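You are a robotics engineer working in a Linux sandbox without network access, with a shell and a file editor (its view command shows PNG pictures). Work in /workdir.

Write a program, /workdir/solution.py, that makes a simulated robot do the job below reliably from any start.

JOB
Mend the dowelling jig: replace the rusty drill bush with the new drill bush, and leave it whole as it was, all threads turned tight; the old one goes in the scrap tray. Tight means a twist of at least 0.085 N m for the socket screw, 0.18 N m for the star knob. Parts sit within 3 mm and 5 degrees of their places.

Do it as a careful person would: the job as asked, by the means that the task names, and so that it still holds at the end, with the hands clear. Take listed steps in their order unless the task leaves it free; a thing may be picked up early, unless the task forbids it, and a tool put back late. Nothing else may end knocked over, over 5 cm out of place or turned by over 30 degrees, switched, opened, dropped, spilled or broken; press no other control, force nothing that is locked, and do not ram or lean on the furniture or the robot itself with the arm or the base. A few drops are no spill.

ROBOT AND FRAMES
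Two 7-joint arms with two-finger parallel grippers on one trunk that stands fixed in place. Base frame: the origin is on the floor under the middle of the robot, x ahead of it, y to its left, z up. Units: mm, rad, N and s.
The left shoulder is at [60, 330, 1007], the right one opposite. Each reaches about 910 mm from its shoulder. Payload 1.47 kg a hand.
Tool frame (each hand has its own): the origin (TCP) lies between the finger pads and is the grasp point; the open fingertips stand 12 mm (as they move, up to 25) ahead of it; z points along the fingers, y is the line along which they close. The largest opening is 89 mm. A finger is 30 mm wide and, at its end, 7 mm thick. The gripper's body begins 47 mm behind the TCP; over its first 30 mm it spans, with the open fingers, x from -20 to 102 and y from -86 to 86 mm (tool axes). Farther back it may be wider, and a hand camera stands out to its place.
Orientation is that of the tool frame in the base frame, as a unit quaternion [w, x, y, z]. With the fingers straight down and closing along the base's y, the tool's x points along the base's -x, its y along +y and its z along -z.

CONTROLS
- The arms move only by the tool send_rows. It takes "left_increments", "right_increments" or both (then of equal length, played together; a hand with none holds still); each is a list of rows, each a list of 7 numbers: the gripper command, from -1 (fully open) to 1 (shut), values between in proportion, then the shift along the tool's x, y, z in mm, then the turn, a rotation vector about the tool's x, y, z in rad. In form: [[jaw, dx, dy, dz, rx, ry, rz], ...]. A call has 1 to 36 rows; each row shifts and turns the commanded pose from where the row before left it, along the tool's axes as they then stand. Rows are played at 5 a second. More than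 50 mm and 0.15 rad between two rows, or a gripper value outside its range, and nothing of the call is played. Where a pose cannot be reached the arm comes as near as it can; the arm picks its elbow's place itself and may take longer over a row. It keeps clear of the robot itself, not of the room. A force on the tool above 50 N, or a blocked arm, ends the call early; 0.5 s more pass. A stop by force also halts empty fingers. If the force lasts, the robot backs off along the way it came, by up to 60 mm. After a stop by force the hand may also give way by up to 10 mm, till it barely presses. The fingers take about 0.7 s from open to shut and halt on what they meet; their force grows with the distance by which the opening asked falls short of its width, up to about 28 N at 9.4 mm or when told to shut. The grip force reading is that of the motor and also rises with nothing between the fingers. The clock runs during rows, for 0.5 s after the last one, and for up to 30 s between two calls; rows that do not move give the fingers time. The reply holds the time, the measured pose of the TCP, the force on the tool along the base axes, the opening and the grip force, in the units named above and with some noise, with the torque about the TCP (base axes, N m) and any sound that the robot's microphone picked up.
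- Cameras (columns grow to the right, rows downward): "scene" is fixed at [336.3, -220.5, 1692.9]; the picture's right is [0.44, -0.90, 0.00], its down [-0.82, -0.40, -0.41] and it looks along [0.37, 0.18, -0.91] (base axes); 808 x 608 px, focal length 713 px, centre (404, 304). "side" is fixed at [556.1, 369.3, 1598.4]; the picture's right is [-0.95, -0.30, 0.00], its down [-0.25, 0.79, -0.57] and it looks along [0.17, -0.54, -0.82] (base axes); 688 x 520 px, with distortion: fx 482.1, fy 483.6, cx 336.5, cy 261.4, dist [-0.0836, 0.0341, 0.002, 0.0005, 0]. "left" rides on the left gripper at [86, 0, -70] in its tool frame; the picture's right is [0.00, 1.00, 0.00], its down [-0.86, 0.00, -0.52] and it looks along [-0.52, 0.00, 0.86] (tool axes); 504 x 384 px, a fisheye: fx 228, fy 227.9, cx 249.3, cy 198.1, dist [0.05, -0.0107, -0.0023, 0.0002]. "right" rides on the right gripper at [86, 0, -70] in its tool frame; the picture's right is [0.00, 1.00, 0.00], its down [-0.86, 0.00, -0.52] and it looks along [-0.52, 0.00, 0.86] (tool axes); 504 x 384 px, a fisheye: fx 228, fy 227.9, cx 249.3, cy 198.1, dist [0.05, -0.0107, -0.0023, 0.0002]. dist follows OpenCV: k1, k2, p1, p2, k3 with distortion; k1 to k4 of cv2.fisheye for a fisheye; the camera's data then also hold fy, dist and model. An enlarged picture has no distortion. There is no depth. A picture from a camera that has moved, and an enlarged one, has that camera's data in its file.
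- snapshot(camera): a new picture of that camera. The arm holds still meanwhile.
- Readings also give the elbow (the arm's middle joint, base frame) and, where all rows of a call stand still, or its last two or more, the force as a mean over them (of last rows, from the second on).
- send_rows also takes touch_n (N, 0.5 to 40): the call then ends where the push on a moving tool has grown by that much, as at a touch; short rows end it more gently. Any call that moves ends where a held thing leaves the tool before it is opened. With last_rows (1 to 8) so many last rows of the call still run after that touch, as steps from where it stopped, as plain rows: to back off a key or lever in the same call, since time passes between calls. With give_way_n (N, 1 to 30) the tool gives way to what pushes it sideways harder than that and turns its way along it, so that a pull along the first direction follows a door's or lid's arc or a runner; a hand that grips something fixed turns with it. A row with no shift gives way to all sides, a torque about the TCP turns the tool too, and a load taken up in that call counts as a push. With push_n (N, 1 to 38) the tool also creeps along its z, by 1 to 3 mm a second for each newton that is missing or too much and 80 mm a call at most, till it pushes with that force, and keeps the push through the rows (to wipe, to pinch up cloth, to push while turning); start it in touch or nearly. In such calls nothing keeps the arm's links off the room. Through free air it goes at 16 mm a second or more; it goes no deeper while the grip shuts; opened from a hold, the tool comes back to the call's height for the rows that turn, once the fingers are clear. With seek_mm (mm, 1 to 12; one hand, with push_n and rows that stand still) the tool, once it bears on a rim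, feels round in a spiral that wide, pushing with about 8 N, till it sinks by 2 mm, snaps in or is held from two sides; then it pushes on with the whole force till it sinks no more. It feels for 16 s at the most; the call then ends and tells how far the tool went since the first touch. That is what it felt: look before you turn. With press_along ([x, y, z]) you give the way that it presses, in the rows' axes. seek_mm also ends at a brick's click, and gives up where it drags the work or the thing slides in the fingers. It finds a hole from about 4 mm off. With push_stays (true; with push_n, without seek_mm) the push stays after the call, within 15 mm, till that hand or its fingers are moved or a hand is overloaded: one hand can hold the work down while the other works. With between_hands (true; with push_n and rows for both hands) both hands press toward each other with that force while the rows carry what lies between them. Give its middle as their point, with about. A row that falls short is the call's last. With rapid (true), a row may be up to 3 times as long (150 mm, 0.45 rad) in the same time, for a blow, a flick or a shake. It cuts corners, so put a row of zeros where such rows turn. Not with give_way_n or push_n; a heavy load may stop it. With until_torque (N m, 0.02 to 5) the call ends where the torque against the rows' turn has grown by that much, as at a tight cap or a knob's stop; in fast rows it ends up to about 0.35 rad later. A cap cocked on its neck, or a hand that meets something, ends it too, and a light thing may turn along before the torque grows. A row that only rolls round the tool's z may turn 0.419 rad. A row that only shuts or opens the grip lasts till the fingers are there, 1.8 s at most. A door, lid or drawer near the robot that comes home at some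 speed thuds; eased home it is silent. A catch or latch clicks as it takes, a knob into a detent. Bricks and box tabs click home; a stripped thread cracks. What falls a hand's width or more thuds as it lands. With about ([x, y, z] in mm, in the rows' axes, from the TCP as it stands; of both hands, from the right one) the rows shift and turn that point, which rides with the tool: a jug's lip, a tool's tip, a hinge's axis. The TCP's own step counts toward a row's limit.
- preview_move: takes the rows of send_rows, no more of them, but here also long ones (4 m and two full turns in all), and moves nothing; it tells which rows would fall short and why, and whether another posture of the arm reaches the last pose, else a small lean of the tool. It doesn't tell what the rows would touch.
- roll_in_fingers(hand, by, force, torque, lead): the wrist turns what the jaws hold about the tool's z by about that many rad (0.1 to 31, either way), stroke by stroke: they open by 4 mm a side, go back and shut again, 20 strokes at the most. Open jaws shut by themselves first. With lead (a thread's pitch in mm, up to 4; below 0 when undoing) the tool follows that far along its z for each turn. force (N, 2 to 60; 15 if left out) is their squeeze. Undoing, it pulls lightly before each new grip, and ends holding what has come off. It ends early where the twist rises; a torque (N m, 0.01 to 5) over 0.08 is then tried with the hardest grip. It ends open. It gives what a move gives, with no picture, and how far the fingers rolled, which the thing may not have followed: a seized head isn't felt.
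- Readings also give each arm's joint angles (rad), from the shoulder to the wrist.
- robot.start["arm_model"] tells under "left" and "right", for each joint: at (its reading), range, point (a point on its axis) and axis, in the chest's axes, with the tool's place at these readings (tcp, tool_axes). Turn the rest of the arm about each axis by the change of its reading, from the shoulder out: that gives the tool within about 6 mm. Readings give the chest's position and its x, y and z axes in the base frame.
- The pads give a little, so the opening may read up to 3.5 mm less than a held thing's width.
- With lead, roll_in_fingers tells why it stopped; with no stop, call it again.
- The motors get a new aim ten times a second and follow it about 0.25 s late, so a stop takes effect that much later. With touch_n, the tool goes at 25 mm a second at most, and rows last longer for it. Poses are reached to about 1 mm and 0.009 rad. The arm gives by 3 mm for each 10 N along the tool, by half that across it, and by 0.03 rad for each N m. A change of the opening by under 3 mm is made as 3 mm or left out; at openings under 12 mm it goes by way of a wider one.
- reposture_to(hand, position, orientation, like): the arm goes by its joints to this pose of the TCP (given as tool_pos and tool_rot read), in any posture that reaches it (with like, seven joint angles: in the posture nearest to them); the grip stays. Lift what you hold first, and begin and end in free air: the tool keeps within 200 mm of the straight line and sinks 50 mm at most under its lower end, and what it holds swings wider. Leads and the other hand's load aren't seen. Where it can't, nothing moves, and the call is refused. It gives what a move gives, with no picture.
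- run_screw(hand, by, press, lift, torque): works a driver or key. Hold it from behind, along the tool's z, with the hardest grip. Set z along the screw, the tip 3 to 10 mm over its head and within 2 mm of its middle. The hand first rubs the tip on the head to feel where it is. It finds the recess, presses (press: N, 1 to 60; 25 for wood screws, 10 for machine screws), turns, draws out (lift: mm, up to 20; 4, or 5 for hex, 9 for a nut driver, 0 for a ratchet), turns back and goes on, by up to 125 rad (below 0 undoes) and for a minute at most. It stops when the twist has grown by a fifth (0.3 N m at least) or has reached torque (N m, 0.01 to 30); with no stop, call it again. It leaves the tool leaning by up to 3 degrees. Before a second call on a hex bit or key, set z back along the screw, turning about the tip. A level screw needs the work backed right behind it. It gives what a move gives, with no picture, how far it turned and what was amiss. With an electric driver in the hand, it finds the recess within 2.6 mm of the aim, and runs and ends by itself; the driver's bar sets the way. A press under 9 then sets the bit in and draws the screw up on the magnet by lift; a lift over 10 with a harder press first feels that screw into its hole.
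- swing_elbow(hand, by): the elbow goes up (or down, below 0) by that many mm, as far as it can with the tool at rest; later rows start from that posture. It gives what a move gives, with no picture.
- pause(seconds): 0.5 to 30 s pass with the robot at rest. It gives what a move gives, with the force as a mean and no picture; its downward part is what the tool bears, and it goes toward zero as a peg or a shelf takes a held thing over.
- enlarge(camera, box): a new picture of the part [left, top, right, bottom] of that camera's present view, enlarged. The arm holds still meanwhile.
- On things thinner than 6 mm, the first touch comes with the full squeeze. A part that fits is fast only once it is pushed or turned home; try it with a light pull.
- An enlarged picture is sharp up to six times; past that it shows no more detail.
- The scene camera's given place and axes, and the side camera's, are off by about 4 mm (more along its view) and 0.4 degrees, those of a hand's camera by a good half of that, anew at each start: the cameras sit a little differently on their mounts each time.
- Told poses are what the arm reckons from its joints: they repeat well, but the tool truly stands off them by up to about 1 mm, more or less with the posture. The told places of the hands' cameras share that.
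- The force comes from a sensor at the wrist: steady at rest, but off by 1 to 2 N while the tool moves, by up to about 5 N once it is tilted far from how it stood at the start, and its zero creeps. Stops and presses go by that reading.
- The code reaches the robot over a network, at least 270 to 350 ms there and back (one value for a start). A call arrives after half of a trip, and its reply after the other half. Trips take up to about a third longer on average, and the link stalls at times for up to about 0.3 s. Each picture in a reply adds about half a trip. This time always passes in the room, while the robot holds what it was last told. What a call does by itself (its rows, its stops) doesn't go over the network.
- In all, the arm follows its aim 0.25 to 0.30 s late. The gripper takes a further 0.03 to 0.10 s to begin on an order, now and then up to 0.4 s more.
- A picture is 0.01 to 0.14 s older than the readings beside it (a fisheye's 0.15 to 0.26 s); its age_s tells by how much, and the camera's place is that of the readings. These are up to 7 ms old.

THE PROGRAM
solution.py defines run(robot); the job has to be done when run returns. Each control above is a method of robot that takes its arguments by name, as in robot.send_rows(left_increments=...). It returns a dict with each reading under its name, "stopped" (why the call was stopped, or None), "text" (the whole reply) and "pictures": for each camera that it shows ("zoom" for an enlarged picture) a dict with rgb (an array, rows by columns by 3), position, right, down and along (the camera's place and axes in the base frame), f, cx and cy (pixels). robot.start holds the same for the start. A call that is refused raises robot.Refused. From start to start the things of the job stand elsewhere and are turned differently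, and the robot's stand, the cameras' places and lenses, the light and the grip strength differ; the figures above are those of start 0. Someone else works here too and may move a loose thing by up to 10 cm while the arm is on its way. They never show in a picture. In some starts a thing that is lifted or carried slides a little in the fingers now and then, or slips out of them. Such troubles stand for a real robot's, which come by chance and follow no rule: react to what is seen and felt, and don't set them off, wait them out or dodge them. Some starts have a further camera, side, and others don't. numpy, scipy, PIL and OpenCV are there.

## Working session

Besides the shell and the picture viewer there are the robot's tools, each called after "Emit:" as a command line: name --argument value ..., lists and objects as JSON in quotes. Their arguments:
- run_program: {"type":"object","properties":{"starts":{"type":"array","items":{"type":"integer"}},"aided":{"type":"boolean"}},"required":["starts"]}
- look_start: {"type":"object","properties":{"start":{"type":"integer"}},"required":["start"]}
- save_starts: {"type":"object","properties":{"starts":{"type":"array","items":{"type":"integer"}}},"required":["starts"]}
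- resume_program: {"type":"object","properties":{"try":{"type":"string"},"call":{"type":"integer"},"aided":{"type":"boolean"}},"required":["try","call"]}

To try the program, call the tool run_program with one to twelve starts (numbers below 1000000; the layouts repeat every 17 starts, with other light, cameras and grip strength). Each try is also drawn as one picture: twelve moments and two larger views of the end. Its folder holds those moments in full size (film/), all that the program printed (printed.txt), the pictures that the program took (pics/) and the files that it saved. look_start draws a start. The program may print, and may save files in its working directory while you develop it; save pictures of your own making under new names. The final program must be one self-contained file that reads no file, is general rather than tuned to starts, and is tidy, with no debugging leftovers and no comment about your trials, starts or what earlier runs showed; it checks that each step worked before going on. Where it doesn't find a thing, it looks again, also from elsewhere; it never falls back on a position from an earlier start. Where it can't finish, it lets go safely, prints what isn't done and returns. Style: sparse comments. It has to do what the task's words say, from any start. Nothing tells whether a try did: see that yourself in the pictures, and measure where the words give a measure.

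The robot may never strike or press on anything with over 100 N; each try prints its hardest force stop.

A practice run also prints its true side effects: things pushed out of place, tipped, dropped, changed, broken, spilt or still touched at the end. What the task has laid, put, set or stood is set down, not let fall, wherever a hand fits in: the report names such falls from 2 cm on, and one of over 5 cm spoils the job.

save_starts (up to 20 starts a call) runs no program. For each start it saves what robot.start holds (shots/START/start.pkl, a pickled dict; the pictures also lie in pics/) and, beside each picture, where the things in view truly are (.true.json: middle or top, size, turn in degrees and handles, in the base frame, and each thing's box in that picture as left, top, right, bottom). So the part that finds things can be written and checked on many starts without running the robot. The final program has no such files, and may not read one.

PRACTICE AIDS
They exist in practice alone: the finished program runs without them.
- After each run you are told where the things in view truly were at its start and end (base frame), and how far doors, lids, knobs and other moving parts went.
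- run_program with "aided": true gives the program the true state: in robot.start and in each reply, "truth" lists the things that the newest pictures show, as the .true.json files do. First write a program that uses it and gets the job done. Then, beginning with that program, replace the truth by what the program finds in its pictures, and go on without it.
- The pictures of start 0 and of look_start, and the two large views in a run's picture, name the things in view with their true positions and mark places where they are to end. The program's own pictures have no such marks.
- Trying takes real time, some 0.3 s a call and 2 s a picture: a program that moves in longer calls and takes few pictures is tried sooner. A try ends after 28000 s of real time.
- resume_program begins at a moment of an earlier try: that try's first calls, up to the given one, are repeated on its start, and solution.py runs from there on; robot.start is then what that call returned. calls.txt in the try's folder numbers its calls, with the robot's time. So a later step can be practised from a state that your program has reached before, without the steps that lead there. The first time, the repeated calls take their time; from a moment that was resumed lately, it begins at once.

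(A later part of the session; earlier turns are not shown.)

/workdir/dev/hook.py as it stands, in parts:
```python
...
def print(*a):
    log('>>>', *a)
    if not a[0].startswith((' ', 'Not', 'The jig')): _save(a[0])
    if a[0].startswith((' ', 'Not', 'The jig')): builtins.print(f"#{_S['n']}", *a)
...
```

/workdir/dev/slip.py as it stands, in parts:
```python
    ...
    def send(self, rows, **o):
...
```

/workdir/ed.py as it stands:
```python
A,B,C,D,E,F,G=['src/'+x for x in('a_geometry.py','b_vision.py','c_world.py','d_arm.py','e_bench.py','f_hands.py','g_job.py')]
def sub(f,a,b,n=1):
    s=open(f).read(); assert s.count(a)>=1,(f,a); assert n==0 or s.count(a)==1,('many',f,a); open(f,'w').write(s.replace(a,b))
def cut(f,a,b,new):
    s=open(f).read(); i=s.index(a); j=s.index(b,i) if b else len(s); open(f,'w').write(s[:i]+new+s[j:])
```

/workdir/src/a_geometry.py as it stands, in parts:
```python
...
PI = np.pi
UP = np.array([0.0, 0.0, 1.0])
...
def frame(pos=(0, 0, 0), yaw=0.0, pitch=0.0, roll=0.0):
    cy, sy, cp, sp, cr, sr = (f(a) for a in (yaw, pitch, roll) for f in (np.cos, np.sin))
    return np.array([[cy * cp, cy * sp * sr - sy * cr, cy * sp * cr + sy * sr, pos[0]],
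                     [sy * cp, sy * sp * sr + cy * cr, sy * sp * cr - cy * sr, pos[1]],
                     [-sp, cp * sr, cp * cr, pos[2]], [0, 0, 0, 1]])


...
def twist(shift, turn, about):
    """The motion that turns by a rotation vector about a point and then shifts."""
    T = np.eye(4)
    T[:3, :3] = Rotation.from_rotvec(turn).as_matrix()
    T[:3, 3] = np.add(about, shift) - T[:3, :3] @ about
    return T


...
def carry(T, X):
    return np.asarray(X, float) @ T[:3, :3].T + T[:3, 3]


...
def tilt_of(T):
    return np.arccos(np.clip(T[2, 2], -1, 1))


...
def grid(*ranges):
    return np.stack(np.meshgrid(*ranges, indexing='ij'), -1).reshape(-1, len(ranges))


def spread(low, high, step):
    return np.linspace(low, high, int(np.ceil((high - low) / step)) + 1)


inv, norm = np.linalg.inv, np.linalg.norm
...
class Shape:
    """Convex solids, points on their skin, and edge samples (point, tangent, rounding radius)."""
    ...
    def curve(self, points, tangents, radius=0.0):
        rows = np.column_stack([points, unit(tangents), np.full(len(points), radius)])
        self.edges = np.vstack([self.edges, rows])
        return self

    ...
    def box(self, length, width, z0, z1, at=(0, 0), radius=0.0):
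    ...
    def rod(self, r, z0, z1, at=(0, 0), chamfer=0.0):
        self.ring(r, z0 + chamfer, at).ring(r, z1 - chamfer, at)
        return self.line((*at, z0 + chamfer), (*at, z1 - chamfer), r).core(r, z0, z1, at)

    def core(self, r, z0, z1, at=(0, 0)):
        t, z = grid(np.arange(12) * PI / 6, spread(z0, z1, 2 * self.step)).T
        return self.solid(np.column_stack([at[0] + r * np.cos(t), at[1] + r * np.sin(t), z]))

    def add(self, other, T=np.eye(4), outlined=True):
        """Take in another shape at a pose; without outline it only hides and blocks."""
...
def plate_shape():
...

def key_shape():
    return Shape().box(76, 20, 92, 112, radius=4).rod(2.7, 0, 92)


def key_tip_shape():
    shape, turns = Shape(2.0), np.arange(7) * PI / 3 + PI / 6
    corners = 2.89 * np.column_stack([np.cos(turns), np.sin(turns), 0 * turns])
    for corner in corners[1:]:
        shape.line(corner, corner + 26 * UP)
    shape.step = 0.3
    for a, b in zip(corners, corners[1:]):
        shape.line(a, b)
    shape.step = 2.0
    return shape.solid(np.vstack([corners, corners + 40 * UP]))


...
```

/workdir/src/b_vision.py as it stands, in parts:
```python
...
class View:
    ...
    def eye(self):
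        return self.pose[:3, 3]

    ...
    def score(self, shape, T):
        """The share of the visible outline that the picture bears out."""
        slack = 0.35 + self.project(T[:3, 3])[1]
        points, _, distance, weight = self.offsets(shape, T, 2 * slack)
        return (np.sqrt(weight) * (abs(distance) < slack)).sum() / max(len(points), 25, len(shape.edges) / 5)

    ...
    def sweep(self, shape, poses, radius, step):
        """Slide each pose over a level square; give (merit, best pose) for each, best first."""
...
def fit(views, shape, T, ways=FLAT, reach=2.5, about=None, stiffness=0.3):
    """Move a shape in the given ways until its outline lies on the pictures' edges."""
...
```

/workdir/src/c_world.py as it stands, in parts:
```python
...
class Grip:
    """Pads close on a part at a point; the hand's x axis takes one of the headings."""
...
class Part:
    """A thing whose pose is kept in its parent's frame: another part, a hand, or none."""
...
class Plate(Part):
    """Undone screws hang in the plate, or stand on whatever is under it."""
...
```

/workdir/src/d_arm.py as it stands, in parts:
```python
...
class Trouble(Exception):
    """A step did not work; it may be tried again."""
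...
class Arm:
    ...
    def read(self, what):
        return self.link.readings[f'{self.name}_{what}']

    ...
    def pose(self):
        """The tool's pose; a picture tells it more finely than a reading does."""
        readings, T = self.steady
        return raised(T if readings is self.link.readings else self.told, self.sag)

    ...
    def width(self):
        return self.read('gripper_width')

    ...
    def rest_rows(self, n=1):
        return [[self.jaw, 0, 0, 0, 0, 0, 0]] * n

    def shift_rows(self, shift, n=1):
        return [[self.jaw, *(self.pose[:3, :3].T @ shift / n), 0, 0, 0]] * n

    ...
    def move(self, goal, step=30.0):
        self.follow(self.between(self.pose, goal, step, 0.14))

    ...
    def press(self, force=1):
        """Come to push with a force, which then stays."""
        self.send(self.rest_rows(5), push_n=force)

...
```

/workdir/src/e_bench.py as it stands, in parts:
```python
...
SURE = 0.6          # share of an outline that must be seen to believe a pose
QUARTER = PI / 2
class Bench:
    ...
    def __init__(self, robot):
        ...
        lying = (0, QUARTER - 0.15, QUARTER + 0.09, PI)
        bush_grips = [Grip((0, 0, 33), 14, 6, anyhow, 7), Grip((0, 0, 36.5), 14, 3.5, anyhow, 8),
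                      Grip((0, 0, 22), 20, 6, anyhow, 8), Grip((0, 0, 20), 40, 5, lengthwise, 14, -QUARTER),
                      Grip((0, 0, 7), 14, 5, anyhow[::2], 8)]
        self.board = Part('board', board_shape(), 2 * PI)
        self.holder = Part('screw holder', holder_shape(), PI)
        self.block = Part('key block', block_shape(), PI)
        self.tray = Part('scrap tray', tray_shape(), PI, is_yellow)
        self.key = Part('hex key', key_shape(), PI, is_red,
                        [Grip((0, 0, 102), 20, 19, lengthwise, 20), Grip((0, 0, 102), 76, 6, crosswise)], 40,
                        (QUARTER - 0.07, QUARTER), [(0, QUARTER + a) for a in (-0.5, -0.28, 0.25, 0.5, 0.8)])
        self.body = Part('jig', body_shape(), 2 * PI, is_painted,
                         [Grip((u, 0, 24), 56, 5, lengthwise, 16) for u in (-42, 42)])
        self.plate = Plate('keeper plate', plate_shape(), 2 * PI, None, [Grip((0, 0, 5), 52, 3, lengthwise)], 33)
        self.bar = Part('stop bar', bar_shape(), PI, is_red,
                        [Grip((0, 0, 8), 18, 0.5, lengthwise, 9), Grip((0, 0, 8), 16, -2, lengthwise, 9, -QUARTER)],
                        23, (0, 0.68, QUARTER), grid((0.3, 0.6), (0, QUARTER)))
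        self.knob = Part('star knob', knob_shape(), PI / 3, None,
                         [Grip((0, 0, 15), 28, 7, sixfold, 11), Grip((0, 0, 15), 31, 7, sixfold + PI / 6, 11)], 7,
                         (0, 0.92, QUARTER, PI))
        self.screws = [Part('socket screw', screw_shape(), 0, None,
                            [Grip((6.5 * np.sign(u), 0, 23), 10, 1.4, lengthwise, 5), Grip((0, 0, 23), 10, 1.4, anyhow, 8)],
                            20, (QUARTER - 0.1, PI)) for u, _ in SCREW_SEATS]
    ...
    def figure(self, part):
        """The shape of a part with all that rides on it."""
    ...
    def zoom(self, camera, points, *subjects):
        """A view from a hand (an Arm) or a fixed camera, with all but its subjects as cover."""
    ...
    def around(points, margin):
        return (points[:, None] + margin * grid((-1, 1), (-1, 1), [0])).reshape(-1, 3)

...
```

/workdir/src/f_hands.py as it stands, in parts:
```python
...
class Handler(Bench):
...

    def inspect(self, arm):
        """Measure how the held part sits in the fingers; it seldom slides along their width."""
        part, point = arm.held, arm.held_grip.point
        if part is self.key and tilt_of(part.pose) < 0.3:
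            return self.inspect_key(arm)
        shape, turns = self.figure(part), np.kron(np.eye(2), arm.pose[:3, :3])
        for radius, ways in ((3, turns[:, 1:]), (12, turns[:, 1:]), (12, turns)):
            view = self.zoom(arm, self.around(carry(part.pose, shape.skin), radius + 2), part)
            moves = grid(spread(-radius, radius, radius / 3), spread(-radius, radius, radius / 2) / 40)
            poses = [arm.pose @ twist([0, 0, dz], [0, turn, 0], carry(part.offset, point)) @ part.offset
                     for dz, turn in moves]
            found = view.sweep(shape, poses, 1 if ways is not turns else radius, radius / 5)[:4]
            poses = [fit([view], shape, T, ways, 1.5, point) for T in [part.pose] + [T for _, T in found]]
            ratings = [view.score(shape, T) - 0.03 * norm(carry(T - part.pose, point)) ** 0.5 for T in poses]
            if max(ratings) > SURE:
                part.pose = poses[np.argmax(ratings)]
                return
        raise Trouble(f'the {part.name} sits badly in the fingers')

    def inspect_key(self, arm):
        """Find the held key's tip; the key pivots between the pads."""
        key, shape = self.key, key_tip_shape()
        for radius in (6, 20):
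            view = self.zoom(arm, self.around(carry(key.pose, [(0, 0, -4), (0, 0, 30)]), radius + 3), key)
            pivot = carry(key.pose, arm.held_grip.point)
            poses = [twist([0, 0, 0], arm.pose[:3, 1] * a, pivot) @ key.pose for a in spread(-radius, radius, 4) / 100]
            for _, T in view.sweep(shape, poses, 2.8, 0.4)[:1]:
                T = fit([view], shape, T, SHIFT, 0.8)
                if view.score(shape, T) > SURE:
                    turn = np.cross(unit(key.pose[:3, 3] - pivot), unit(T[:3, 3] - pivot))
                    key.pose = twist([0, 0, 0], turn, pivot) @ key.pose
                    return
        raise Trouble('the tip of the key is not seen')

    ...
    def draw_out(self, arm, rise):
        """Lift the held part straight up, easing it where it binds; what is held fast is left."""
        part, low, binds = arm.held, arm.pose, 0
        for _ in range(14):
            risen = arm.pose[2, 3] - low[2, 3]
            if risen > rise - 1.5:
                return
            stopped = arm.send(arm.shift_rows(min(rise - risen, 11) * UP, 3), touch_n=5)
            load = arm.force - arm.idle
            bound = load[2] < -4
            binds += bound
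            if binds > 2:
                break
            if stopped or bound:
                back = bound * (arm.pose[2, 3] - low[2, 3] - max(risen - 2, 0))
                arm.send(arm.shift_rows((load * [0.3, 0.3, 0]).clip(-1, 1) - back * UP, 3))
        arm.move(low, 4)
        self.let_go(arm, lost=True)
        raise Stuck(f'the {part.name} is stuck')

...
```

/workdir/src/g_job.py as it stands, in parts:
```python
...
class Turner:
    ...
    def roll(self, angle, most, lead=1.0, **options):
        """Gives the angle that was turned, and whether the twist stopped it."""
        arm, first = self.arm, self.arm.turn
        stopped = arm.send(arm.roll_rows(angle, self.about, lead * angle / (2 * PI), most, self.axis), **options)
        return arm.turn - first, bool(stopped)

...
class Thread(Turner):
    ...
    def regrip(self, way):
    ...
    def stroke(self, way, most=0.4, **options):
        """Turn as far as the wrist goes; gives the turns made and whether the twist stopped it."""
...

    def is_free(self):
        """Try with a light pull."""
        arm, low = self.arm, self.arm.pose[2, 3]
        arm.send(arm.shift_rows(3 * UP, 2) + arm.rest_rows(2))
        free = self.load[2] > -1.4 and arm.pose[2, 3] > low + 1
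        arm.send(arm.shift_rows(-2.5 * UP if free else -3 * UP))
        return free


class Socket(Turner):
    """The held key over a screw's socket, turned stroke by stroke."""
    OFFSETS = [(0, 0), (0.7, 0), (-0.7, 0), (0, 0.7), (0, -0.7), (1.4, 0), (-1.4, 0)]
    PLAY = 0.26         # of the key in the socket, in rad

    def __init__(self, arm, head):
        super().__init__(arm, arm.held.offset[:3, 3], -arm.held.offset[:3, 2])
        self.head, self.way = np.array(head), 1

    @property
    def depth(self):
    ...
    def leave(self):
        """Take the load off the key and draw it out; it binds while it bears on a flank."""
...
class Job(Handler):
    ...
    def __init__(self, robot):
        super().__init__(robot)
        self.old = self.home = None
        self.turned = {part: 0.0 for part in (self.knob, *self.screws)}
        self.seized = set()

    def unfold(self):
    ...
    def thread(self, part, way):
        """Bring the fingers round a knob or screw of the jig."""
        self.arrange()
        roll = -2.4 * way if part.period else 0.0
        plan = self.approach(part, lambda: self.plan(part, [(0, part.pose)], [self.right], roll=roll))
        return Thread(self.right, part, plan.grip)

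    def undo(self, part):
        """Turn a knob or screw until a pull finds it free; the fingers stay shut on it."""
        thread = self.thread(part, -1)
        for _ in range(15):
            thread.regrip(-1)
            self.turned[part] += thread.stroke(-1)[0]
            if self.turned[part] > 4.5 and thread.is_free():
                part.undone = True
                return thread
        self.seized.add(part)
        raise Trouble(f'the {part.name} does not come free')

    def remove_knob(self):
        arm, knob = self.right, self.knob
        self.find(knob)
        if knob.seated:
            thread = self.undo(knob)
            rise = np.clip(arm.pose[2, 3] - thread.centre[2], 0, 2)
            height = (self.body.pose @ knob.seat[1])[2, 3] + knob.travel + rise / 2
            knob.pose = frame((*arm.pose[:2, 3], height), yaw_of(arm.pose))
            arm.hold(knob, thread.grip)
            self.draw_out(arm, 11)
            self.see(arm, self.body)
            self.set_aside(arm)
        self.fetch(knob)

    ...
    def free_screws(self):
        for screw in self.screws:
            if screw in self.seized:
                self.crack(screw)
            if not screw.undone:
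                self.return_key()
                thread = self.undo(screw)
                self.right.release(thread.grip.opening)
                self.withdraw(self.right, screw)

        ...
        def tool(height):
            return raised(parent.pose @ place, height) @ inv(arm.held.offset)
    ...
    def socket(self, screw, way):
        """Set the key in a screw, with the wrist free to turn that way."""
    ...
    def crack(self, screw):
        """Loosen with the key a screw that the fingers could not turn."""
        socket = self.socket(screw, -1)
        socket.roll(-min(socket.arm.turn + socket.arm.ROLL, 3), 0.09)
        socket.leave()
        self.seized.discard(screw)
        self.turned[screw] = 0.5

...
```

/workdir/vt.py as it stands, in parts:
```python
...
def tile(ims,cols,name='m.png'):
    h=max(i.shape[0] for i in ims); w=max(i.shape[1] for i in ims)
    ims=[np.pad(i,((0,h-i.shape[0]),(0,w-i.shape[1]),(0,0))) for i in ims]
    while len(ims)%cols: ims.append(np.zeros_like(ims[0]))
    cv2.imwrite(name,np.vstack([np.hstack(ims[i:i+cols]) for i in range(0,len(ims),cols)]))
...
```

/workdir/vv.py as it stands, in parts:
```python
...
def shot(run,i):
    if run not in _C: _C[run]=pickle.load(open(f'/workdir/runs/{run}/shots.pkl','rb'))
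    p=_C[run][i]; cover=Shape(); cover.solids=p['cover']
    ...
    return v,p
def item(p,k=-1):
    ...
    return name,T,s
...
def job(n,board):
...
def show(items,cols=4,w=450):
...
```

```bash
cd /workdir; cp -r src src_026; cat > /tmp/e1.py <<'EOF'
exec(open('ed.py').read())
# key model
cut(A,"def key_shape():","def key_tip_shape", '''def key_shape():
    shape, neck = Shape().box(76, 21, 91, 112, radius=4).rod(2.7, 0, 77).core(5.2, 77, 91), np.linspace(0, 1, 6)
    return shape.curve(np.outer(78 + 12 * neck, UP), np.tile(UP, (6, 1)), 5.2 + 2.3 * neck)


''')
cut(E,"        self.key = Part(","        self.body = Part(", '''        self.key = Part('hex key', key_shape(), PI, is_red,
                        [Grip((0, 0, 102), 20, 19, lengthwise, 20),
                         *(Grip((u, 0, 101.5), 21, 6, lengthwise, 12, roll) for u in (-24, 24) for roll in crosswise),
                         Grip((0, 0, 102), 76, 6, crosswise)], 40,
                        [QUARTER], grid(spread(-1.1, 1.1, 0.37), QUARTER + spread(-0.5, 0.5, 0.25)))
''')
sub(E,"""        self.plate = Plate('keeper plate', plate_shape(), 2 * PI, None, [Grip((0, 0, 5), 52, 3, lengthwise)], 33)
""","""        self.plate = Plate('keeper plate', plate_shape(), 2 * PI, None, [Grip((0, 0, 5), 52, 3, lengthwise)], 33,
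                           props=[*grid((-0.45, -0.22, 0.22, 0.45), [0]), *grid([0], (-0.7, -0.35, 0.35, 0.7))])
""")
# is_free
cut(G,"    def is_free(self):","\n\nclass Socket", '''    def is_free(self):
        """Try with a light pull; the thread's very end lets go only under some load."""
        arm, low, pulled = self.arm, self.arm.pose[2, 3], 0
        for rise, load in ((1, -1.4), (3.5, -3)):
            arm.send(arm.shift_rows(3 * UP, 2) + arm.rest_rows(2))
            free, pulled = self.load[2] > load and arm.pose[2, 3] > low + rise, pulled + 3
            if free or self.load[2] < -4:
                break
        arm.send(arm.shift_rows((0.5 * free - pulled) * UP, 2))
        return free
''')
cut(F,"        part, low, binds = arm.held, arm.pose, 0","        arm.move(low, 4)", '''        part, low, binds = arm.held, arm.pose, 0
        while binds < 6:
            risen = arm.pose[2, 3] - low[2, 3]
            if risen > rise - 1.5:
                return
            stopped = arm.send(arm.shift_rows(min(rise - risen, 11) * UP, 3), touch_n=5 + 3 * binds)
            load, gain = arm.force - arm.idle, arm.pose[2, 3] - low[2, 3] - risen
            bound = load[2] < -4
            if stopped or bound or gain < 0.5:
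                binds += 1 + bound
                arm.send(arm.shift_rows((load * [0.3, 0.3, 0]).clip(-1, 1) - bound * (gain + min(risen, 2)) * UP, 3))
''')
EOF
python3 /tmp/e1.py; grep -n "is_free" -A1 runs/025_start1/log.txt | cut -c1-200 | head -70
```

```text
127:#69 252s r is_free<undo<remove_knob<work x4  p[ 635.  -171.9  843.4] tilt0.3 r -2.80 w27.6 F[ 0.1  0.  -6.1] Tz0.01 
128-        twist 0.009 load [ 0.2  0.2 -6.2]
129:#70 253s r is_free<undo<remove_knob<work x1  p[ 636.4 -172.8  842.9] tilt0.1 r -2.80 w27.6 F[ 0.3 -1.6 -2.5] Tz0.03 
130-        twist 0.030 load [ 0.4 -1.5 -2.6]
--
137:#74 264s r is_free<undo<remove_knob<work x4  p[ 635.2 -171.9  842.9] tilt0.3 r -2.80 w27.6 F[-0.8 -0.8 -6.7] Tz0.04 
138-        twist 0.041 load [-0.5 -0.8 -6.8]
139:#75 265s r is_free<undo<remove_knob<work x1  p[ 635.9 -172.2  843.2] tilt0.2 r -2.80 w27.6 F[-1.6 -1.  -4.1] Tz0.03 
140-        twist 0.030 load [-1.3 -1.  -4.2]
--
147:#79 277s r is_free<undo<remove_knob<work x4  p[ 635.7 -171.9  847. ] tilt0.5 r -2.80 w27.6 F[-0.3 -0.  -0.2] Tz0.0 
148-        twist -0.010 load [-0.2  0.  -0.4]
149:#80 278s r is_free<undo<remove_knob<work x1  p[ 635.9 -172.   844.3] tilt0.5 r -2.80 w27.6 F[ 0.1 -0.4  0.2] Tz0.01 
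150-        twist 0.000 load [ 0.2 -0.4 -0. ]
--
244:#134 413s r is_free<undo<free_screws<work x4  p[ 618.6 -109.8  819.9] tilt0.0 r -2.78 w9.7 F[ 0.4  0.6 -4.3] Tz0.01 
245-        twist 0.007 load [ 0.4  0.5 -4.4]
246:#135 414s r is_free<undo<free_screws<work x1  p[ 618.9 -109.8  819.9] tilt0.1 r -2.78 w9.7 F[-2.4 -0.7  0. ] Tz-0.01 
247-        twist -0.004 load [-2.3 -0.9 -0.1]
--
256:#140 426s r is_free<undo<free_screws<work x4  p[ 619.1 -110.8  822.5] tilt0.0 r -2.79 w9.7 F[-0.2  0.5 -0.2] Tz0.0 
257-        twist -0.003 load [-0.   0.4 -0.2]
258:#141 427s r is_free<undo<free_screws<work x1  p[ 618.7 -110.2  820.1] tilt0.0 r -2.79 w9.7 F[-0.5  0.1  0.3] Tz0.0 
259-        twist -0.000 load [-0.3  0.   0.3]
--
325:#176 521s r is_free<undo<free_screws<work x4  p[ 599.6 -220.6  819.4] tilt0.1 r -2.81 w9.7 F[-0.2  2.4 -3.2] Tz-0.02 
326-        twist -0.003 load [-0.   2.4 -3.5]
327:#177 522s r is_free<undo<free_screws<work x1  p[ 599.8 -220.8  819.4] tilt0.1 r -2.81 w9.7 F[-2.3  1.8  0.3] Tz-0.01 
328-        twist 0.001 load [-2.1  1.9  0. ]
--
335:#181 534s r is_free<undo<free_screws<work x4  p[ 599.9 -221.   819.6] tilt0.0 r -2.82 w9.7 F[ 0.   2.1 -3.7] Tz-0.01 
336-        twist 0.005 load [ 0.2  2.2 -4. ]
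337:#182 535s r is_free<undo<free_screws<work x1  p[ 599.9 -221.5  819.8] tilt0.2 r -2.82 w9.7 F[-2.2 -0.2  1.2] Tz-0.01 
338-        twist -0.013 load [-2.  -0.1  0.8]
--
347:#187 547s r is_free<undo<free_screws<work x4  p[ 600.1 -220.8  822.1] tilt0.4 r -2.81 w9.7 F[-0.1 -0.1  0. ] Tz0.0 
348-        twist -0.000 load [ 0.   0.  -0.2]
349:#188 548s r is_free<undo<free_screws<work x1  p[ 600.4 -220.8  819.9] tilt0.4 r -2.81 w9.7 F[0.  0.  0.3] Tz0.0 
350-        twist 0.000 load [0.2 0.1 0. ]
--
481:#272 727s r is_free<start_screws<work<run x4  p[ 628.6 -115.   824.3] tilt0.2 r 1.08 w8.7 F[ 0.6  1.2 -2.8] Tz0.0 
482-        twist -0.002 load [ 0.7  1.2 -3.1]
483:#273 728s r is_free<start_screws<work<run x1  p[ 629.1 -115.1  824.3] tilt0.3 r 1.08 w8.7 F[-1.9 -0.5  0.7] Tz0.02 
484-        twist 0.001 load [-1.8 -0.5  0.5]
--
551:#309 810s r is_free<start_screws<work<run x4  p[ 588.1 -216.9  827.2] tilt0.5 r 0.91 w9.7 F[ 0.9  1.6 -5.2] Tz0.02 
552-        twist -0.001 load [ 0.8  1.6 -5.4]
553:#310 811s r is_free<start_screws<work<run x1  p[ 588.  -218.1  824.6] tilt0.5 r 0.91 w9.7 F[ 0.2 -1.2 -4. ] Tz0.01 
554-        twist 0.006 load [ 0.1 -1.1 -4.2]
--
915:#514 1217s r is_free<start_knob<fit_knob<work x4  p[ 627.6 -169.7  846.5] tilt2.0 r 2.80 w27.6 F[-0.  -1.9 -5.4] Tz0.02 
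916-        twist 0.009 load [-0.6 -1.8 -6. ]
917:#515 1218s r is_free<start_knob<fit_knob<work x1  p[ 627.7 -169.7  846.5] tilt2.0 r 2.80 w27.6 F[-1.9 -1.  -1.5] Tz0.04 
918-        twist 0.027 load [-2.4 -0.9 -2.1]
```

```bash
cd /workdir; grep -n "is_free" -A1 runs/026_start0/log.txt | grep -A1 "x4" | grep -v "^--" | paste - - | sed 's/  */ /g' | cut -c1-200 | tail -22
```

```text
262:#142 406s r is_free<undo<free_screws<work x4 p[586. -81.5 821. ] tilt0.4 r -0.79 w9.6 F[-0.8 -0.3 -4.6] Tz0.01 	263- twist -0.009 load [-1.5 -0.2 -4.6]
274:#148 419s r is_free<undo<free_screws<work x4 p[586.8 -81.2 822.4] tilt0.2 r -0.79 w9.6 F[ 0.2 0.8 -0.2] Tz0.01 	275- twist -0.004 load [-0.3 1. -0.2]
346:#186 507s r is_free<undo<free_screws<work x4 p[ 672.6 -146.7 821.5] tilt0.1 r -0.97 w9.6 F[ 0.2 0.3 -5.9] Tz-0.02 	347- twist -0.017 load [-0.3 0.8 -5.4]
358:#192 519s r is_free<undo<free_screws<work x4 p[ 672.8 -147.4 820.2] tilt0.1 r -0.96 w9.6 F[ 1.3 -1.1 -5.4] Tz0.01 	359- twist -0.004 load [ 0.5 -0.5 -5.3]
368:#197 531s r is_free<undo<free_screws<work x4 p[ 672.8 -147.2 822.8] tilt0.3 r -0.96 w9.6 F[ 1. -0.5 -0.7] Tz0.0 	369- twist -0.002 load [ 0.5 0.2 -0.3]
470:#271 687s r is_free<undo<free_screws<remove_plate x4 p[583.5 -83.8 826.7] tilt0.2 r -0.78 w8.4 F[ 2.2 -0.9 -2.7] Tz0.01 	471- twist 0.021 load [ 1.6 -0.1 -2.7]
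482:#277 700s r is_free<undo<free_screws<remove_plate x4 p[583.3 -83.1 826.8] tilt0.2 r -0.78 w9.6 F[ 0.6 -0.4 -0.2] Tz-0.01 	483- twist -0.009 load [0.2 0.3 0.1]
505:#290 723s r is_free<undo<free_screws<remove_plate x4 p[ 670.9 -149.2 825. ] tilt0.1 r -0.95 w8.7 F[ 3. -2.2 -2.6] Tz0.01 	506- twist 0.004 load [ 2.2 -1.2 -2.3]
517:#296 736s r is_free<undo<free_screws<remove_plate x4 p[ 670.8 -148.9 825.5] tilt0.2 r -0.95 w8.7 F[ 1. -0.9 -5. ] Tz0.01 	518- twist -0.000 load [ 0.1 0.2 -5. ]
527:#301 748s r is_free<undo<free_screws<remove_plate x4 p[ 671.1 -149. 825.9] tilt0.4 r -0.95 w8.7 F[ 1.2 -1. -5.3] Tz0.01 	528- twist 0.007 load [ 0.3 -0.3 -5.2]
539:#307 761s r is_free<undo<free_screws<remove_plate x4 p[ 670.8 -149.4 824.8] tilt0.4 r -0.95 w8.7 F[ 3.3 -2.2 -2. ] Tz0.03 	540- twist 0.001 load [ 2.5 -1.5 -1.9]
549:#312 773s r is_free<undo<free_screws<remove_plate x4 p[ 670.9 -149.1 824.9] tilt0.1 r -0.96 w8.7 F[ 1.1 -0.7 -4. ] Tz0.0 	550- twist -0.003 load [ 0.5 0.1 -3.9]
561:#318 786s r is_free<undo<free_screws<remove_plate x4 p[ 670.8 -148.8 824.7] tilt0.2 r -0.95 w8.7 F[ 2. -0.8 -3.3] Tz0.0 	562- twist -0.007 load [ 1.1 -0. -3. ]
571:#323 799s r is_free<undo<free_screws<remove_plate x4 p[ 670.7 -148.9 824.9] tilt0.0 r -0.95 w8.7 F[ 1.8 -0.7 -3.6] Tz0.01 	572- twist 0.004 load [ 1. 0.2 -3.6]
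583:#329 812s r is_free<undo<free_screws<remove_plate x4 p[ 670.7 -148.6 824.8] tilt0.2 r -0.95 w8.7 F[ 0.2 1.4 -3.5] Tz0.0 	584- twist 0.008 load [-0.6 2.3 -3.2]
593:#334 824s r is_free<undo<free_screws<remove_plate x4 p[ 670.9 -148.9 825.3] tilt0.1 r -0.96 w8.7 F[ 0.5 1.7 -3.2] Tz-0.01 	594- twist -0.014 load [-0.2 2.5 -3.1]
605:#340 837s r is_free<undo<free_screws<remove_plate x4 p[ 671.1 -148.8 825. ] tilt0.2 r -0.96 w8.7 F[ 2.5 -1.1 -2.9] Tz0.0 	606- twist -0.021 load [ 1.8 -0.2 -2.6]
615:#345 851s r is_free<undo<free_screws<remove_plate x4 p[ 671.3 -148.9 825. ] tilt0.4 r -0.95 w8.7 F[ 1.6 -0.9 -3.4] Tz0.02 	616- twist 0.015 load [ 0.9 0. -3. ]
625:#350 863s r is_free<undo<free_screws<remove_plate x4 p[ 671.6 -148.4 824.9] tilt0.3 r -0.96 w8.7 F[ 0.6 1.3 -3.2] Tz0.01 	626- twist 0.014 load [ 0.1 2.1 -3.1]
637:#356 876s r is_free<undo<free_screws<remove_plate x4 p[ 671. -149. 825.8] tilt0.4 r -0.96 w8.7 F[ 1.1 -1. -5.4] Tz0.02 	638- twist 0.007 load [ 0.5 -0.1 -5.2]
647:#361 888s r is_free<undo<free_screws<remove_plate x4 p[ 671.5 -148.4 824.8] tilt0.2 r -0.95 w8.7 F[ 0.5 0.9 -1.1] Tz0.01 	648- twist 0.015 load [-0.1 1.8 -1. ]
659:#367 902s r is_free<undo<free_screws<remove_plate x4 p[ 671. -149.1 824.8] tilt0.2 r -0.95 w8.7 F[ 1.4 -0.9 -3.8] Tz0.0 	660- twist -0.006 load [ 0.9 -0. -3.7]
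```

```bash
cd /workdir; cat > /tmp/e2.py <<'EOF'
exec(open('ed.py').read())
sub(G,"(3.5, -3))","(3.5, -2.7))")
sub(G,"        self.seized = set()\n","        self.seized, self.freed = set(), set()\n")
cut(G,"        thread = self.thread(part, -1)\n","    def remove_knob", '''        thread, again = self.thread(part, -1), part in self.freed
        for _ in range(3 if again else 15):
            thread.regrip(-1)
            self.turned[part] += thread.stroke(-1)[0]
            if self.turned[part] > 4.5 and thread.is_free():
                break
        else:
            if not again:
                self.seized.add(part)
                raise Trouble(f'the {part.name} does not come free')
        part.undone = True
        return thread

''')
sub(G,"""                thread = self.undo(screw)
""","""                thread = self.undo(screw)
                self.freed.add(screw)
""")
sub(G,"""        socket.roll(-min(socket.arm.turn + socket.arm.ROLL, 3), 0.09)
        socket.leave()
""","""        socket.arm.press(12)        # or the jig would turn along
        socket.roll(-1.5, 0.09, until_torque=0.25)
        socket.leave()
""")
# inspect
cut(F,"    def inspect(self, arm):","    def inspect_key", '''    def inspect(self, arm):
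        """Measure how the held part sits in the fingers."""
        part, T = arm.held, self.held_pose(arm)
        if part is self.key and tilt_of(part.pose) < 0.3:
            slide = 0 if T is None else carry(inv(part.pose) @ T, part.middle)[2] - part.middle[2]
            if abs(slide) > 3.5:
                part.pose = T
            return self.inspect_key(arm)
        if T is None:
            raise Trouble(f'the {part.name} sits badly in the fingers')
        part.pose = T

    def held_pose(self, arm):
        """Where the held part is seen, or None; it seldom slides along the fingers' width."""
        part, point = arm.held, arm.held_grip.point
        shape, turns = self.figure(part), np.kron(np.eye(2), arm.pose[:3, :3])
        for radius, ways in ((3, turns[:, 1:]), (12, turns[:, 1:]), (12, turns)):
            view = self.zoom(arm, self.around(carry(part.pose, shape.skin), radius + 2), part)
            moves = grid(spread(-radius, radius, radius / 3), spread(-radius, radius, radius / 2) / 40)
            poses = [arm.pose @ twist([0, 0, dz], [0, turn, 0], carry(part.offset, point)) @ part.offset
                     for dz, turn in moves]
            found = view.sweep(shape, poses, 1 if ways is not turns else radius, radius / 5)[:4]
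            poses = [fit([view], shape, T, ways, 1.5, point) for T in [part.pose] + [T for _, T in found]]
            ratings = [view.score(shape, T) - 0.03 * norm(carry(T - part.pose, point)) ** 0.5 for T in poses]
            if max(ratings) > SURE:
                return poses[np.argmax(ratings)]

''')
EOF
python3 /tmp/e2.py; grep -n "inspect\[.*hex key" runs/020*/log.txt runs/026_start4/log.txt | cut -c1-230 | head -40
```

```text
runs/020_start0/log.txt:468:     inspect[53] hex key 0.87 off [ -8.07   0.05 110.89] moved [-7.14 -0.5   2.13] turn [-0.  -4.5  0.2] c[ 683.4 -170.3  872. ] yaw -54.4 tilt 4.5 | err [ 2.4 -3.3 -4. ] true yaw 125.0 tilt 1
runs/020_start0/log.txt:541:     inspect[54] hex key 0.84 off [ -3.7   -0.25 108.47] moved [ 4.37 -0.3  -2.41] turn [-0.4  2.7 -0.1] c[ 673.  -141.9  890.6] yaw -118.6 tilt 4.8 | err [-2.  -1.9 -1.4] true yaw 61.0 tilt 5
runs/020_start0/log.txt:546:     inspect[56] hex key 0.84 off [ -4.13   1.05 105.85] moved [-0.43  1.3  -2.63] turn [ 0.5 -0.5  0.4] c[ 629.2 -323.6  868.9] yaw 89.7 tilt 0.8 | err [-0.8  1.4  0.9] true yaw -90.0 tilt 2
runs/020_start0/log.txt:580:     inspect[58] hex key 0.96 off [ -1.46   1.51 108.03] moved [2.67 0.46 2.19] turn [ 0.2  1.7 -0.8] c[ 632.1 -324.9  864.5] yaw 90.7 tilt 1.7 | err [-1.9  1.1 -1.5] true yaw -90.0 tilt 3
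runs/020_start0/log.txt:604:     inspect[62] hex key 0.88 off [  2.61  -1.11 109.2 ] moved [ 2.13 -1.31  0.02] turn [ 0.5  0.6 -0.3] c[ 678.7 -166.5  875.1] yaw -54.5 tilt 1.0 | err [-0.3 -0.5 -0.9] true yaw 126.0 tilt 2
runs/020_start0/log.txt:756:     inspect[63] hex key 0.91 off [  0.09  -0.41 109.42] moved [-2.52  0.7   0.22] turn [ 0.1 -1.6  0.1] c[ 667.2 -147.8  900.5] yaw -24.0 tilt 2.2 | err [ 1.2  0.2 -2.5] true yaw 156.0 tilt 1
runs/020_start0/log.txt:761:     inspect[65] hex key 1.00 off [  1.03   0.83 108.43] moved [ 0.94  1.24 -0.99] turn [-0.4  1.1 -0.1] c[ 632.3 -323.2  865.9] yaw 90.6 tilt 1.1 | err [-0.7  0.8 -1.1] true yaw -90.0 tilt 2
runs/020_start0/log.txt:788:     inspect[69] hex key 0.88 off [  0.46   0.37 108.36] moved [ 0.96 -0.33 -0.54] turn [-0.  -0.  -0.3] c[ 679.8 -166.4  873.8] yaw -54.5 tilt 0.4 | err [-0.2 -0.4 -1.2] true yaw 126.0 tilt 0
runs/020_start0/log.txt:884:     inspect[71] hex key 0.93 off [  1.21  -0.29 108.89] moved [ 0.75 -0.65  0.53] turn [ 0.5 -0.4  0.1] c[598.7 -84.8 873.4] yaw -44.4 tilt 0.8 | err [-0.3  0.2 -1.6] true yaw 136.0 tilt 0
runs/020_start0/log.txt:981:     inspect[73] hex key 0.96 off [  1.14  -0.78 108.86] moved [-0.07 -0.49 -0.04] turn [ 0.1 -0.   0. ] c[ 679.3 -170.7  877.7] yaw -54.8 tilt 0.5 | err [-0.7  0.3 -1.3] true yaw 125.0 tilt 0
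runs/020_start0/log.txt:1054:     inspect[75] hex key 0.81 off [ -2.05   0.56 108.65] moved [-3.2   1.34 -0.2 ] turn [ 0.  -1.8  0.9] c[ 632.  -323.   869.4] yaw 89.4 tilt 1.8 | err [-1.  -0.  -0.6] true yaw -90.0 tilt 1
runs/020_start2/log.txt:468:     inspect[54] hex key 0.83 off [  1.36   2.19 109.04] moved [1.96 2.02 0.08] turn [-0.4  0.8  0.3] c[ 746.  -240.2  874.4] yaw -63.7 tilt 1.2 | err [ 2.  -0.2 -0.6] true yaw 116.0 tilt 2
runs/020_start2/log.txt:591:     inspect[55] hex key 0.96 off [ -0.01   1.58 108.64] moved [-1.37 -0.62 -0.41] turn [ 0.5 -0.8 -0.1] c[ 747.2 -246.4  900.7] yaw -33.0 tilt 0.6 | err [ 1.2  0.6 -0.3] true yaw 147.0 tilt 1
runs/020_start2/log.txt:596:     inspect[57] hex key 0.71 off [ -8.86  -0.93 111.1 ] moved [-8.85 -2.51  2.46] turn [ 1.  -4.6  0.1] c[ 638.7 -419.5  863.7] yaw 90.4 tilt 4.9 | err [-0.3  5.5 -3.3] true yaw -90.0 tilt 1
runs/020_start2/log.txt:633:     inspect[59] hex key 0.78 off [ -0.23  -1.72 108.74] moved [ 8.63 -0.79 -2.36] turn [0.2 4.5 0.5] c[ 637.2 -426.4  869.5] yaw 89.2 tilt 4.3 | err [ 0.2  1.6 -0.5] true yaw -90.0 tilt 6
runs/020_start2/log.txt:670:     inspect[65] hex key 0.81 off [ -3.45   1.52 107.46] moved [-4.32  1.97 -1.85] turn [-0.2 -2.6 -0.7] c[ 751.5 -269.4  875.4] yaw -63.6 tilt 2.6 | err [ 2.5 -3.4  1.4] true yaw 116.0 tilt 2
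runs/020_start2/log.txt:765:     inspect[66] hex key 0.89 off [ -2.29   2.53 108.31] moved [1.16 1.01 0.85] turn [-0.3  0.1  0.3] c[ 735.2 -244.3  897.2] yaw -63.2 tilt 3.1 | err [ 3.2 -1.3  0.2] true yaw 116.0 tilt 4
runs/020_start2/log.txt:770:     inspect[68] hex key 0.66 off [ -2.47   2.75 106.5 ] moved [-0.18  0.22 -1.81] turn [-0.3 -0.1  0.4] c[ 636.1 -423.5  868.4] yaw 89.5 tilt 0.2 | err [-2.9  3.5  2.4] true yaw -90.0 tilt 4
runs/020_start2/log.txt:798:     inspect[70] hex key 0.66 off [  5.24   2.94 108.33] moved [7.72 0.19 1.83] turn [-0.2  4.   0.1] c[ 636.5 -427.   864.1] yaw 89.5 tilt 4.1 | err [-2.5  0.   0.1] true yaw -90.0 tilt 4
runs/020_start2/log.txt:832:     inspect[72] hex key 0.65 off [  4.81   4.05 108.56] moved [-0.44  1.12  0.23] turn [-0.7  0.  -0.1] c[ 635.9 -422.3  865.5] yaw 90.4 tilt 0.8 | err [-2.1  0.7 -0.5] true yaw -90.0 tilt 0
runs/020_start2/log.txt:872:     inspect[73] hex key 0.67 off [  4.07   3.2  108.21] moved [-0.74 -0.85 -0.35] turn [ 0.5 -0.4  0.6] c[ 636.9 -447.8  862.1] yaw 89.4 tilt 0.5 | err [-2.1  0.2  0.1] true yaw -90.0 tilt 1
runs/020_start2/log.txt:877:     inspect[75] hex key 0.63 off [  4.73   3.28 108.85] moved [0.66 0.08 0.64] turn [0.1 0.4 0. ] c[ 636.1 -423.2  865.2] yaw 89.9 tilt 0.5 | err [-2.9  0.8 -0.8] true yaw -90.0 tilt 1
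runs/020_start2/log.txt:916:     inspect[77] hex key 0.67 off [  1.72   3.62 110.08] moved [-3.    0.34  1.23] turn [-0.1 -1.4  0. ] c[ 636.5 -421.7  865.7] yaw 89.7 tilt 1.3 | err [-2.5  2.3 -1.3] true yaw -90.0 tilt 1
runs/020_start2/log.txt:957:     inspect[79] hex key 0.67 off [  0.08   2.92 110.04] moved [-1.65 -0.7  -0.04] turn [ 0.  -0.3  0.7] c[ 636.3 -422.3  866.3] yaw 89.0 tilt 0.4 | err [-1.7  2.7 -1.7] true yaw -90.0 tilt 2
runs/020_start2/log.txt:993:     inspect[80] hex key 0.71 off [ -0.53   3.35 110.01] moved [-0.61  0.43 -0.03] turn [-0.2 -0.3 -0.2] c[ 637. -447.  861.] yaw 90.0 tilt 0.5 | err [-2.  3. -2.] true yaw -89.0 tilt 2
runs/020_start2/log.txt:998:     inspect[82] hex key 0.69 off [ -1.14   3.44 110.21] moved [-0.6   0.09  0.2 ] turn [ 0.1 -0.6  0.1] c[ 635.2 -423.1  865. ] yaw 90.1 tilt 0.5 | err [-2.8  3.9 -2. ] true yaw -89.0 tilt 2
runs/020_start2/log.txt:1038:     inspect[84] hex key 0.64 off [  0.76   3.16 109.55] moved [ 1.9  -0.28 -0.66] turn [-0.1  1.1  0.2] c[ 635.5 -424.2  867.4] yaw 90.0 tilt 1.0 | err [-2.5  2.8 -1.6] true yaw -89.0 tilt 3
runs/020_start2/log.txt:1078:     inspect[86] hex key 0.68 off [  0.73   3.99 110.6 ] moved [-0.03  0.83  1.05] turn [ 0.1 -0.3 -1.1] c[ 635.3 -422.9  865.4] yaw 90.8 tilt 0.6 | err [-2.7  3.1 -2.6] true yaw -89.0 tilt 2
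runs/020_start5/log.txt:478:     inspect[56] hex key 0.94 off [ -4.31   2.38 110.76] moved [-3.67  2.6   1.45] turn [-0.4 -2.   0.4] c[ 723.  -265.9  874.1] yaw -63.5 tilt 1.9 | err [ 3.  -1.9 -2.9] true yaw 117.0 tilt 2
runs/020_start5/log.txt:566:     inspect[57] hex key 0.78 off [  4.26   1.14 109.84] moved [ 8.57 -1.24 -0.92] turn [-0.1  4.8  0.1] c[ 711.9 -236.5  890.2] yaw -141.2 tilt 2.6 | err [-0.1 -0.5 -1.8] true yaw 39.0 tilt 2
runs/020_start5/log.txt:571:     inspect[59] hex key 0.92 off [ -4.    -0.07 110.54] moved [-8.26 -1.2   0.7 ] turn [-0.5 -4.6 -0.2] c[ 687.3 -419.4  865.4] yaw 90.3 tilt 4.6 | err [ 1.3  4.6 -2.6] true yaw -90.0 tilt 1
runs/020_start5/log.txt:608:     inspect[61] hex key 0.98 off [  0.53  -1.27 109.01] moved [ 4.53 -1.2  -1.53] turn [0.5 2.  0.4] c[ 687.3 -424.9  867.6] yaw 89.6 tilt 1.9 | err [ 1.3  1.1 -1.4] true yaw -90.0 tilt 3
runs/020_start5/log.txt:632:     inspect[65] hex key 0.71 off [ -5.97   2.38 112.51] moved [-6.96  2.4   2.33] turn [-0.2 -4.1  0.1] c[ 726.3 -266.9  871.2] yaw -63.5 tilt 4.3 | err [ 3.3 -2.9 -3.8] true yaw 116.0 tilt 1
runs/020_start5/log.txt:697:     inspect[66] hex key 0.88 off [ -5.1    1.56 110.89] moved [ 0.87 -0.81 -1.62] turn [-0.1  0.3 -0.3] c[ 703.2 -237.8  890.8] yaw -132.2 tilt 5.3 | err [-1.8 -3.8 -2.2] true yaw 47.0 tilt 4
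runs/020_start5/log.txt:702:     inspect[68] hex key 0.66 off [  3.45   2.56 108.85] moved [ 8.55  1.   -2.04] turn [-0.3  5.   0.3] c[ 685.1 -427.   868.7] yaw 89.3 tilt 5.0 | err [-1.9 -0.  -0.3] true yaw -91.0 tilt 5
runs/020_start5/log.txt:735:     inspect[72] hex key 0.85 off [-14.45   2.04 105.08] moved [-17.9   -0.52  -3.76] turn [ -1.  -10.1  -1.1] c[ 688.9 -415.4  870. ] yaw 91.4 tilt 10.2 | err [-0.1  8.6  4. ] true yaw -90.0 tilt 1
runs/020_start5/log.txt:767:     inspect[74] hex key 0.87 off [-14.14   1.64 104.98] moved [ 0.31 -0.4  -0.1 ] turn [0.  0.2 0.1] c[ 687.2 -423.3  866.4] yaw 89.9 tilt 0.5 | err [0.2 8.7 2.4] true yaw -91.0 tilt 11
runs/020_start5/log.txt:803:     inspect[75] hex key 0.85 off [-17.66   0.42 103.39] moved [-3.52 -1.22 -1.59] turn [ 0.5 -2.   0.2] c[ 686.7 -447.6  862.4] yaw 89.8 tilt 2.2 | err [-0.3 10.4  3.4] true yaw -91.0 tilt 10
runs/020_start5/log.txt:808:     inspect[77] hex key 0.86 off [-20.9    0.05 102.24] moved [-3.24 -0.37 -1.15] turn [ 0.1 -1.8  0.4] c[ 687.4 -421.7  866.3] yaw 89.5 tilt 1.9 | err [ 0.4 12.3  3.3] true yaw -91.0 tilt 12
runs/020_start8/log.txt:486:     inspect[56] hex key 0.87 off [  0.55   1.55 108.69] moved [-0.79  1.52 -1.04] turn [-0.3 -0.1 -0.3] c[ 606.8 -108.   875. ] yaw -46.4 tilt 0.2 | err [ 0.8 -1.  -1. ] true yaw 133.0 tilt 2
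```

```bash
cd /workdir; cat > t15.py <<'EOF'
exec(open('vv.py').read())
import re
J=job(0,(705,-100)); key=J.key; arm=J.right
class FA:
    pass
rows=[];I=[]
for run in ('020_start0','020_start2','020_start5','020_start8'):
    ix=[int(m) for m in re.findall(r'inspect\[(\d+)\] hex key',open(f'runs/{run}/log.txt').read())][:6]
    for i in ix:
        v,p=shot(run,i); name,T,_=item(p)
        t=[t for t in p['truth'] if 'hex key' in t['name']]
        if not t: continue
        c=np.array(t[0]['centre'])
        a=FA(); a.pose=p['tool']; a.held=key; a.held_grip=key.grips[0]
        J.zoom=lambda *k: v
        out=[]
        for dz in (0,7,-7):
            key.parent=a
            # nominal prior
            o=inv(a.pose)@T; yaw=0 if o[0,0]>0 else PI
            key.offset=inv(key.grips[0].tool(yaw)); 
            key.offset=frame((0,0,dz+1))@key.offset
            F=J.held_pose(a)
            out.append(np.nan if F is None else (carry(F,(0,0,56))-c)[2])
            if dz==0 and F is not None: I.append((v,key.shape,F,'%.2f'%v.score(key.shape,F)))
        print(run,i,np.round(out,1),t[0].get('tilt'))
show(I[:12],4,330)
EOF
python3 t15.py
```

```text
020_start0 53 [-3.1 -4.3 -1. ] 1
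020_start0 54 [-1.3 -5.7  1.3] 5
020_start0 56 [-0.7 -5.8  1.3] 2
020_start0 58 [-1.  -5.4  0.3] 3
020_start0 62 [-2.1 -4.8  1.9] 2
020_start0 63 [-3.1 -7.6 -1.9] 1
020_start2 54 [ 0.5 -4.7  0.5] 2
020_start2 55 [-0.5 -6.3  3.7] 1
020_start2 57 [-0.1 -9.2  2.5] 1
020_start2 59 [-0.8 -4.3  2.3] 6
020_start2 65 [-2.5 -2.5 -0.9] 2
020_start2 66 [-2.1 -5.2 -0.4] 4
020_start5 56 [-2.3 -6.4  0.8] 2
020_start5 57 [-2.9 -5.2 -1.4] 2
020_start5 59 [-2.5 -2.8  0.9] 1
020_start5 61 [-2.4 -3.3  0.8] 3
020_start5 65 [-1.3 -3.1 -1.3] 1
020_start5 66 [-3.8 -4.5 -0.9] 4
020_start8 56 [-2.3 -6.1  1.9] 2
020_start8 57 [-2.  -5.6  2.6] 2
020_start8 59 [-1.6 -5.1  1.4] 6
020_start8 61 [-2.4 -4.   3.1] 2
020_start8 63 [-2.6 -3.7  3.5] 3
020_start8 64 [-2.9 -2.9  0.8] 3
```

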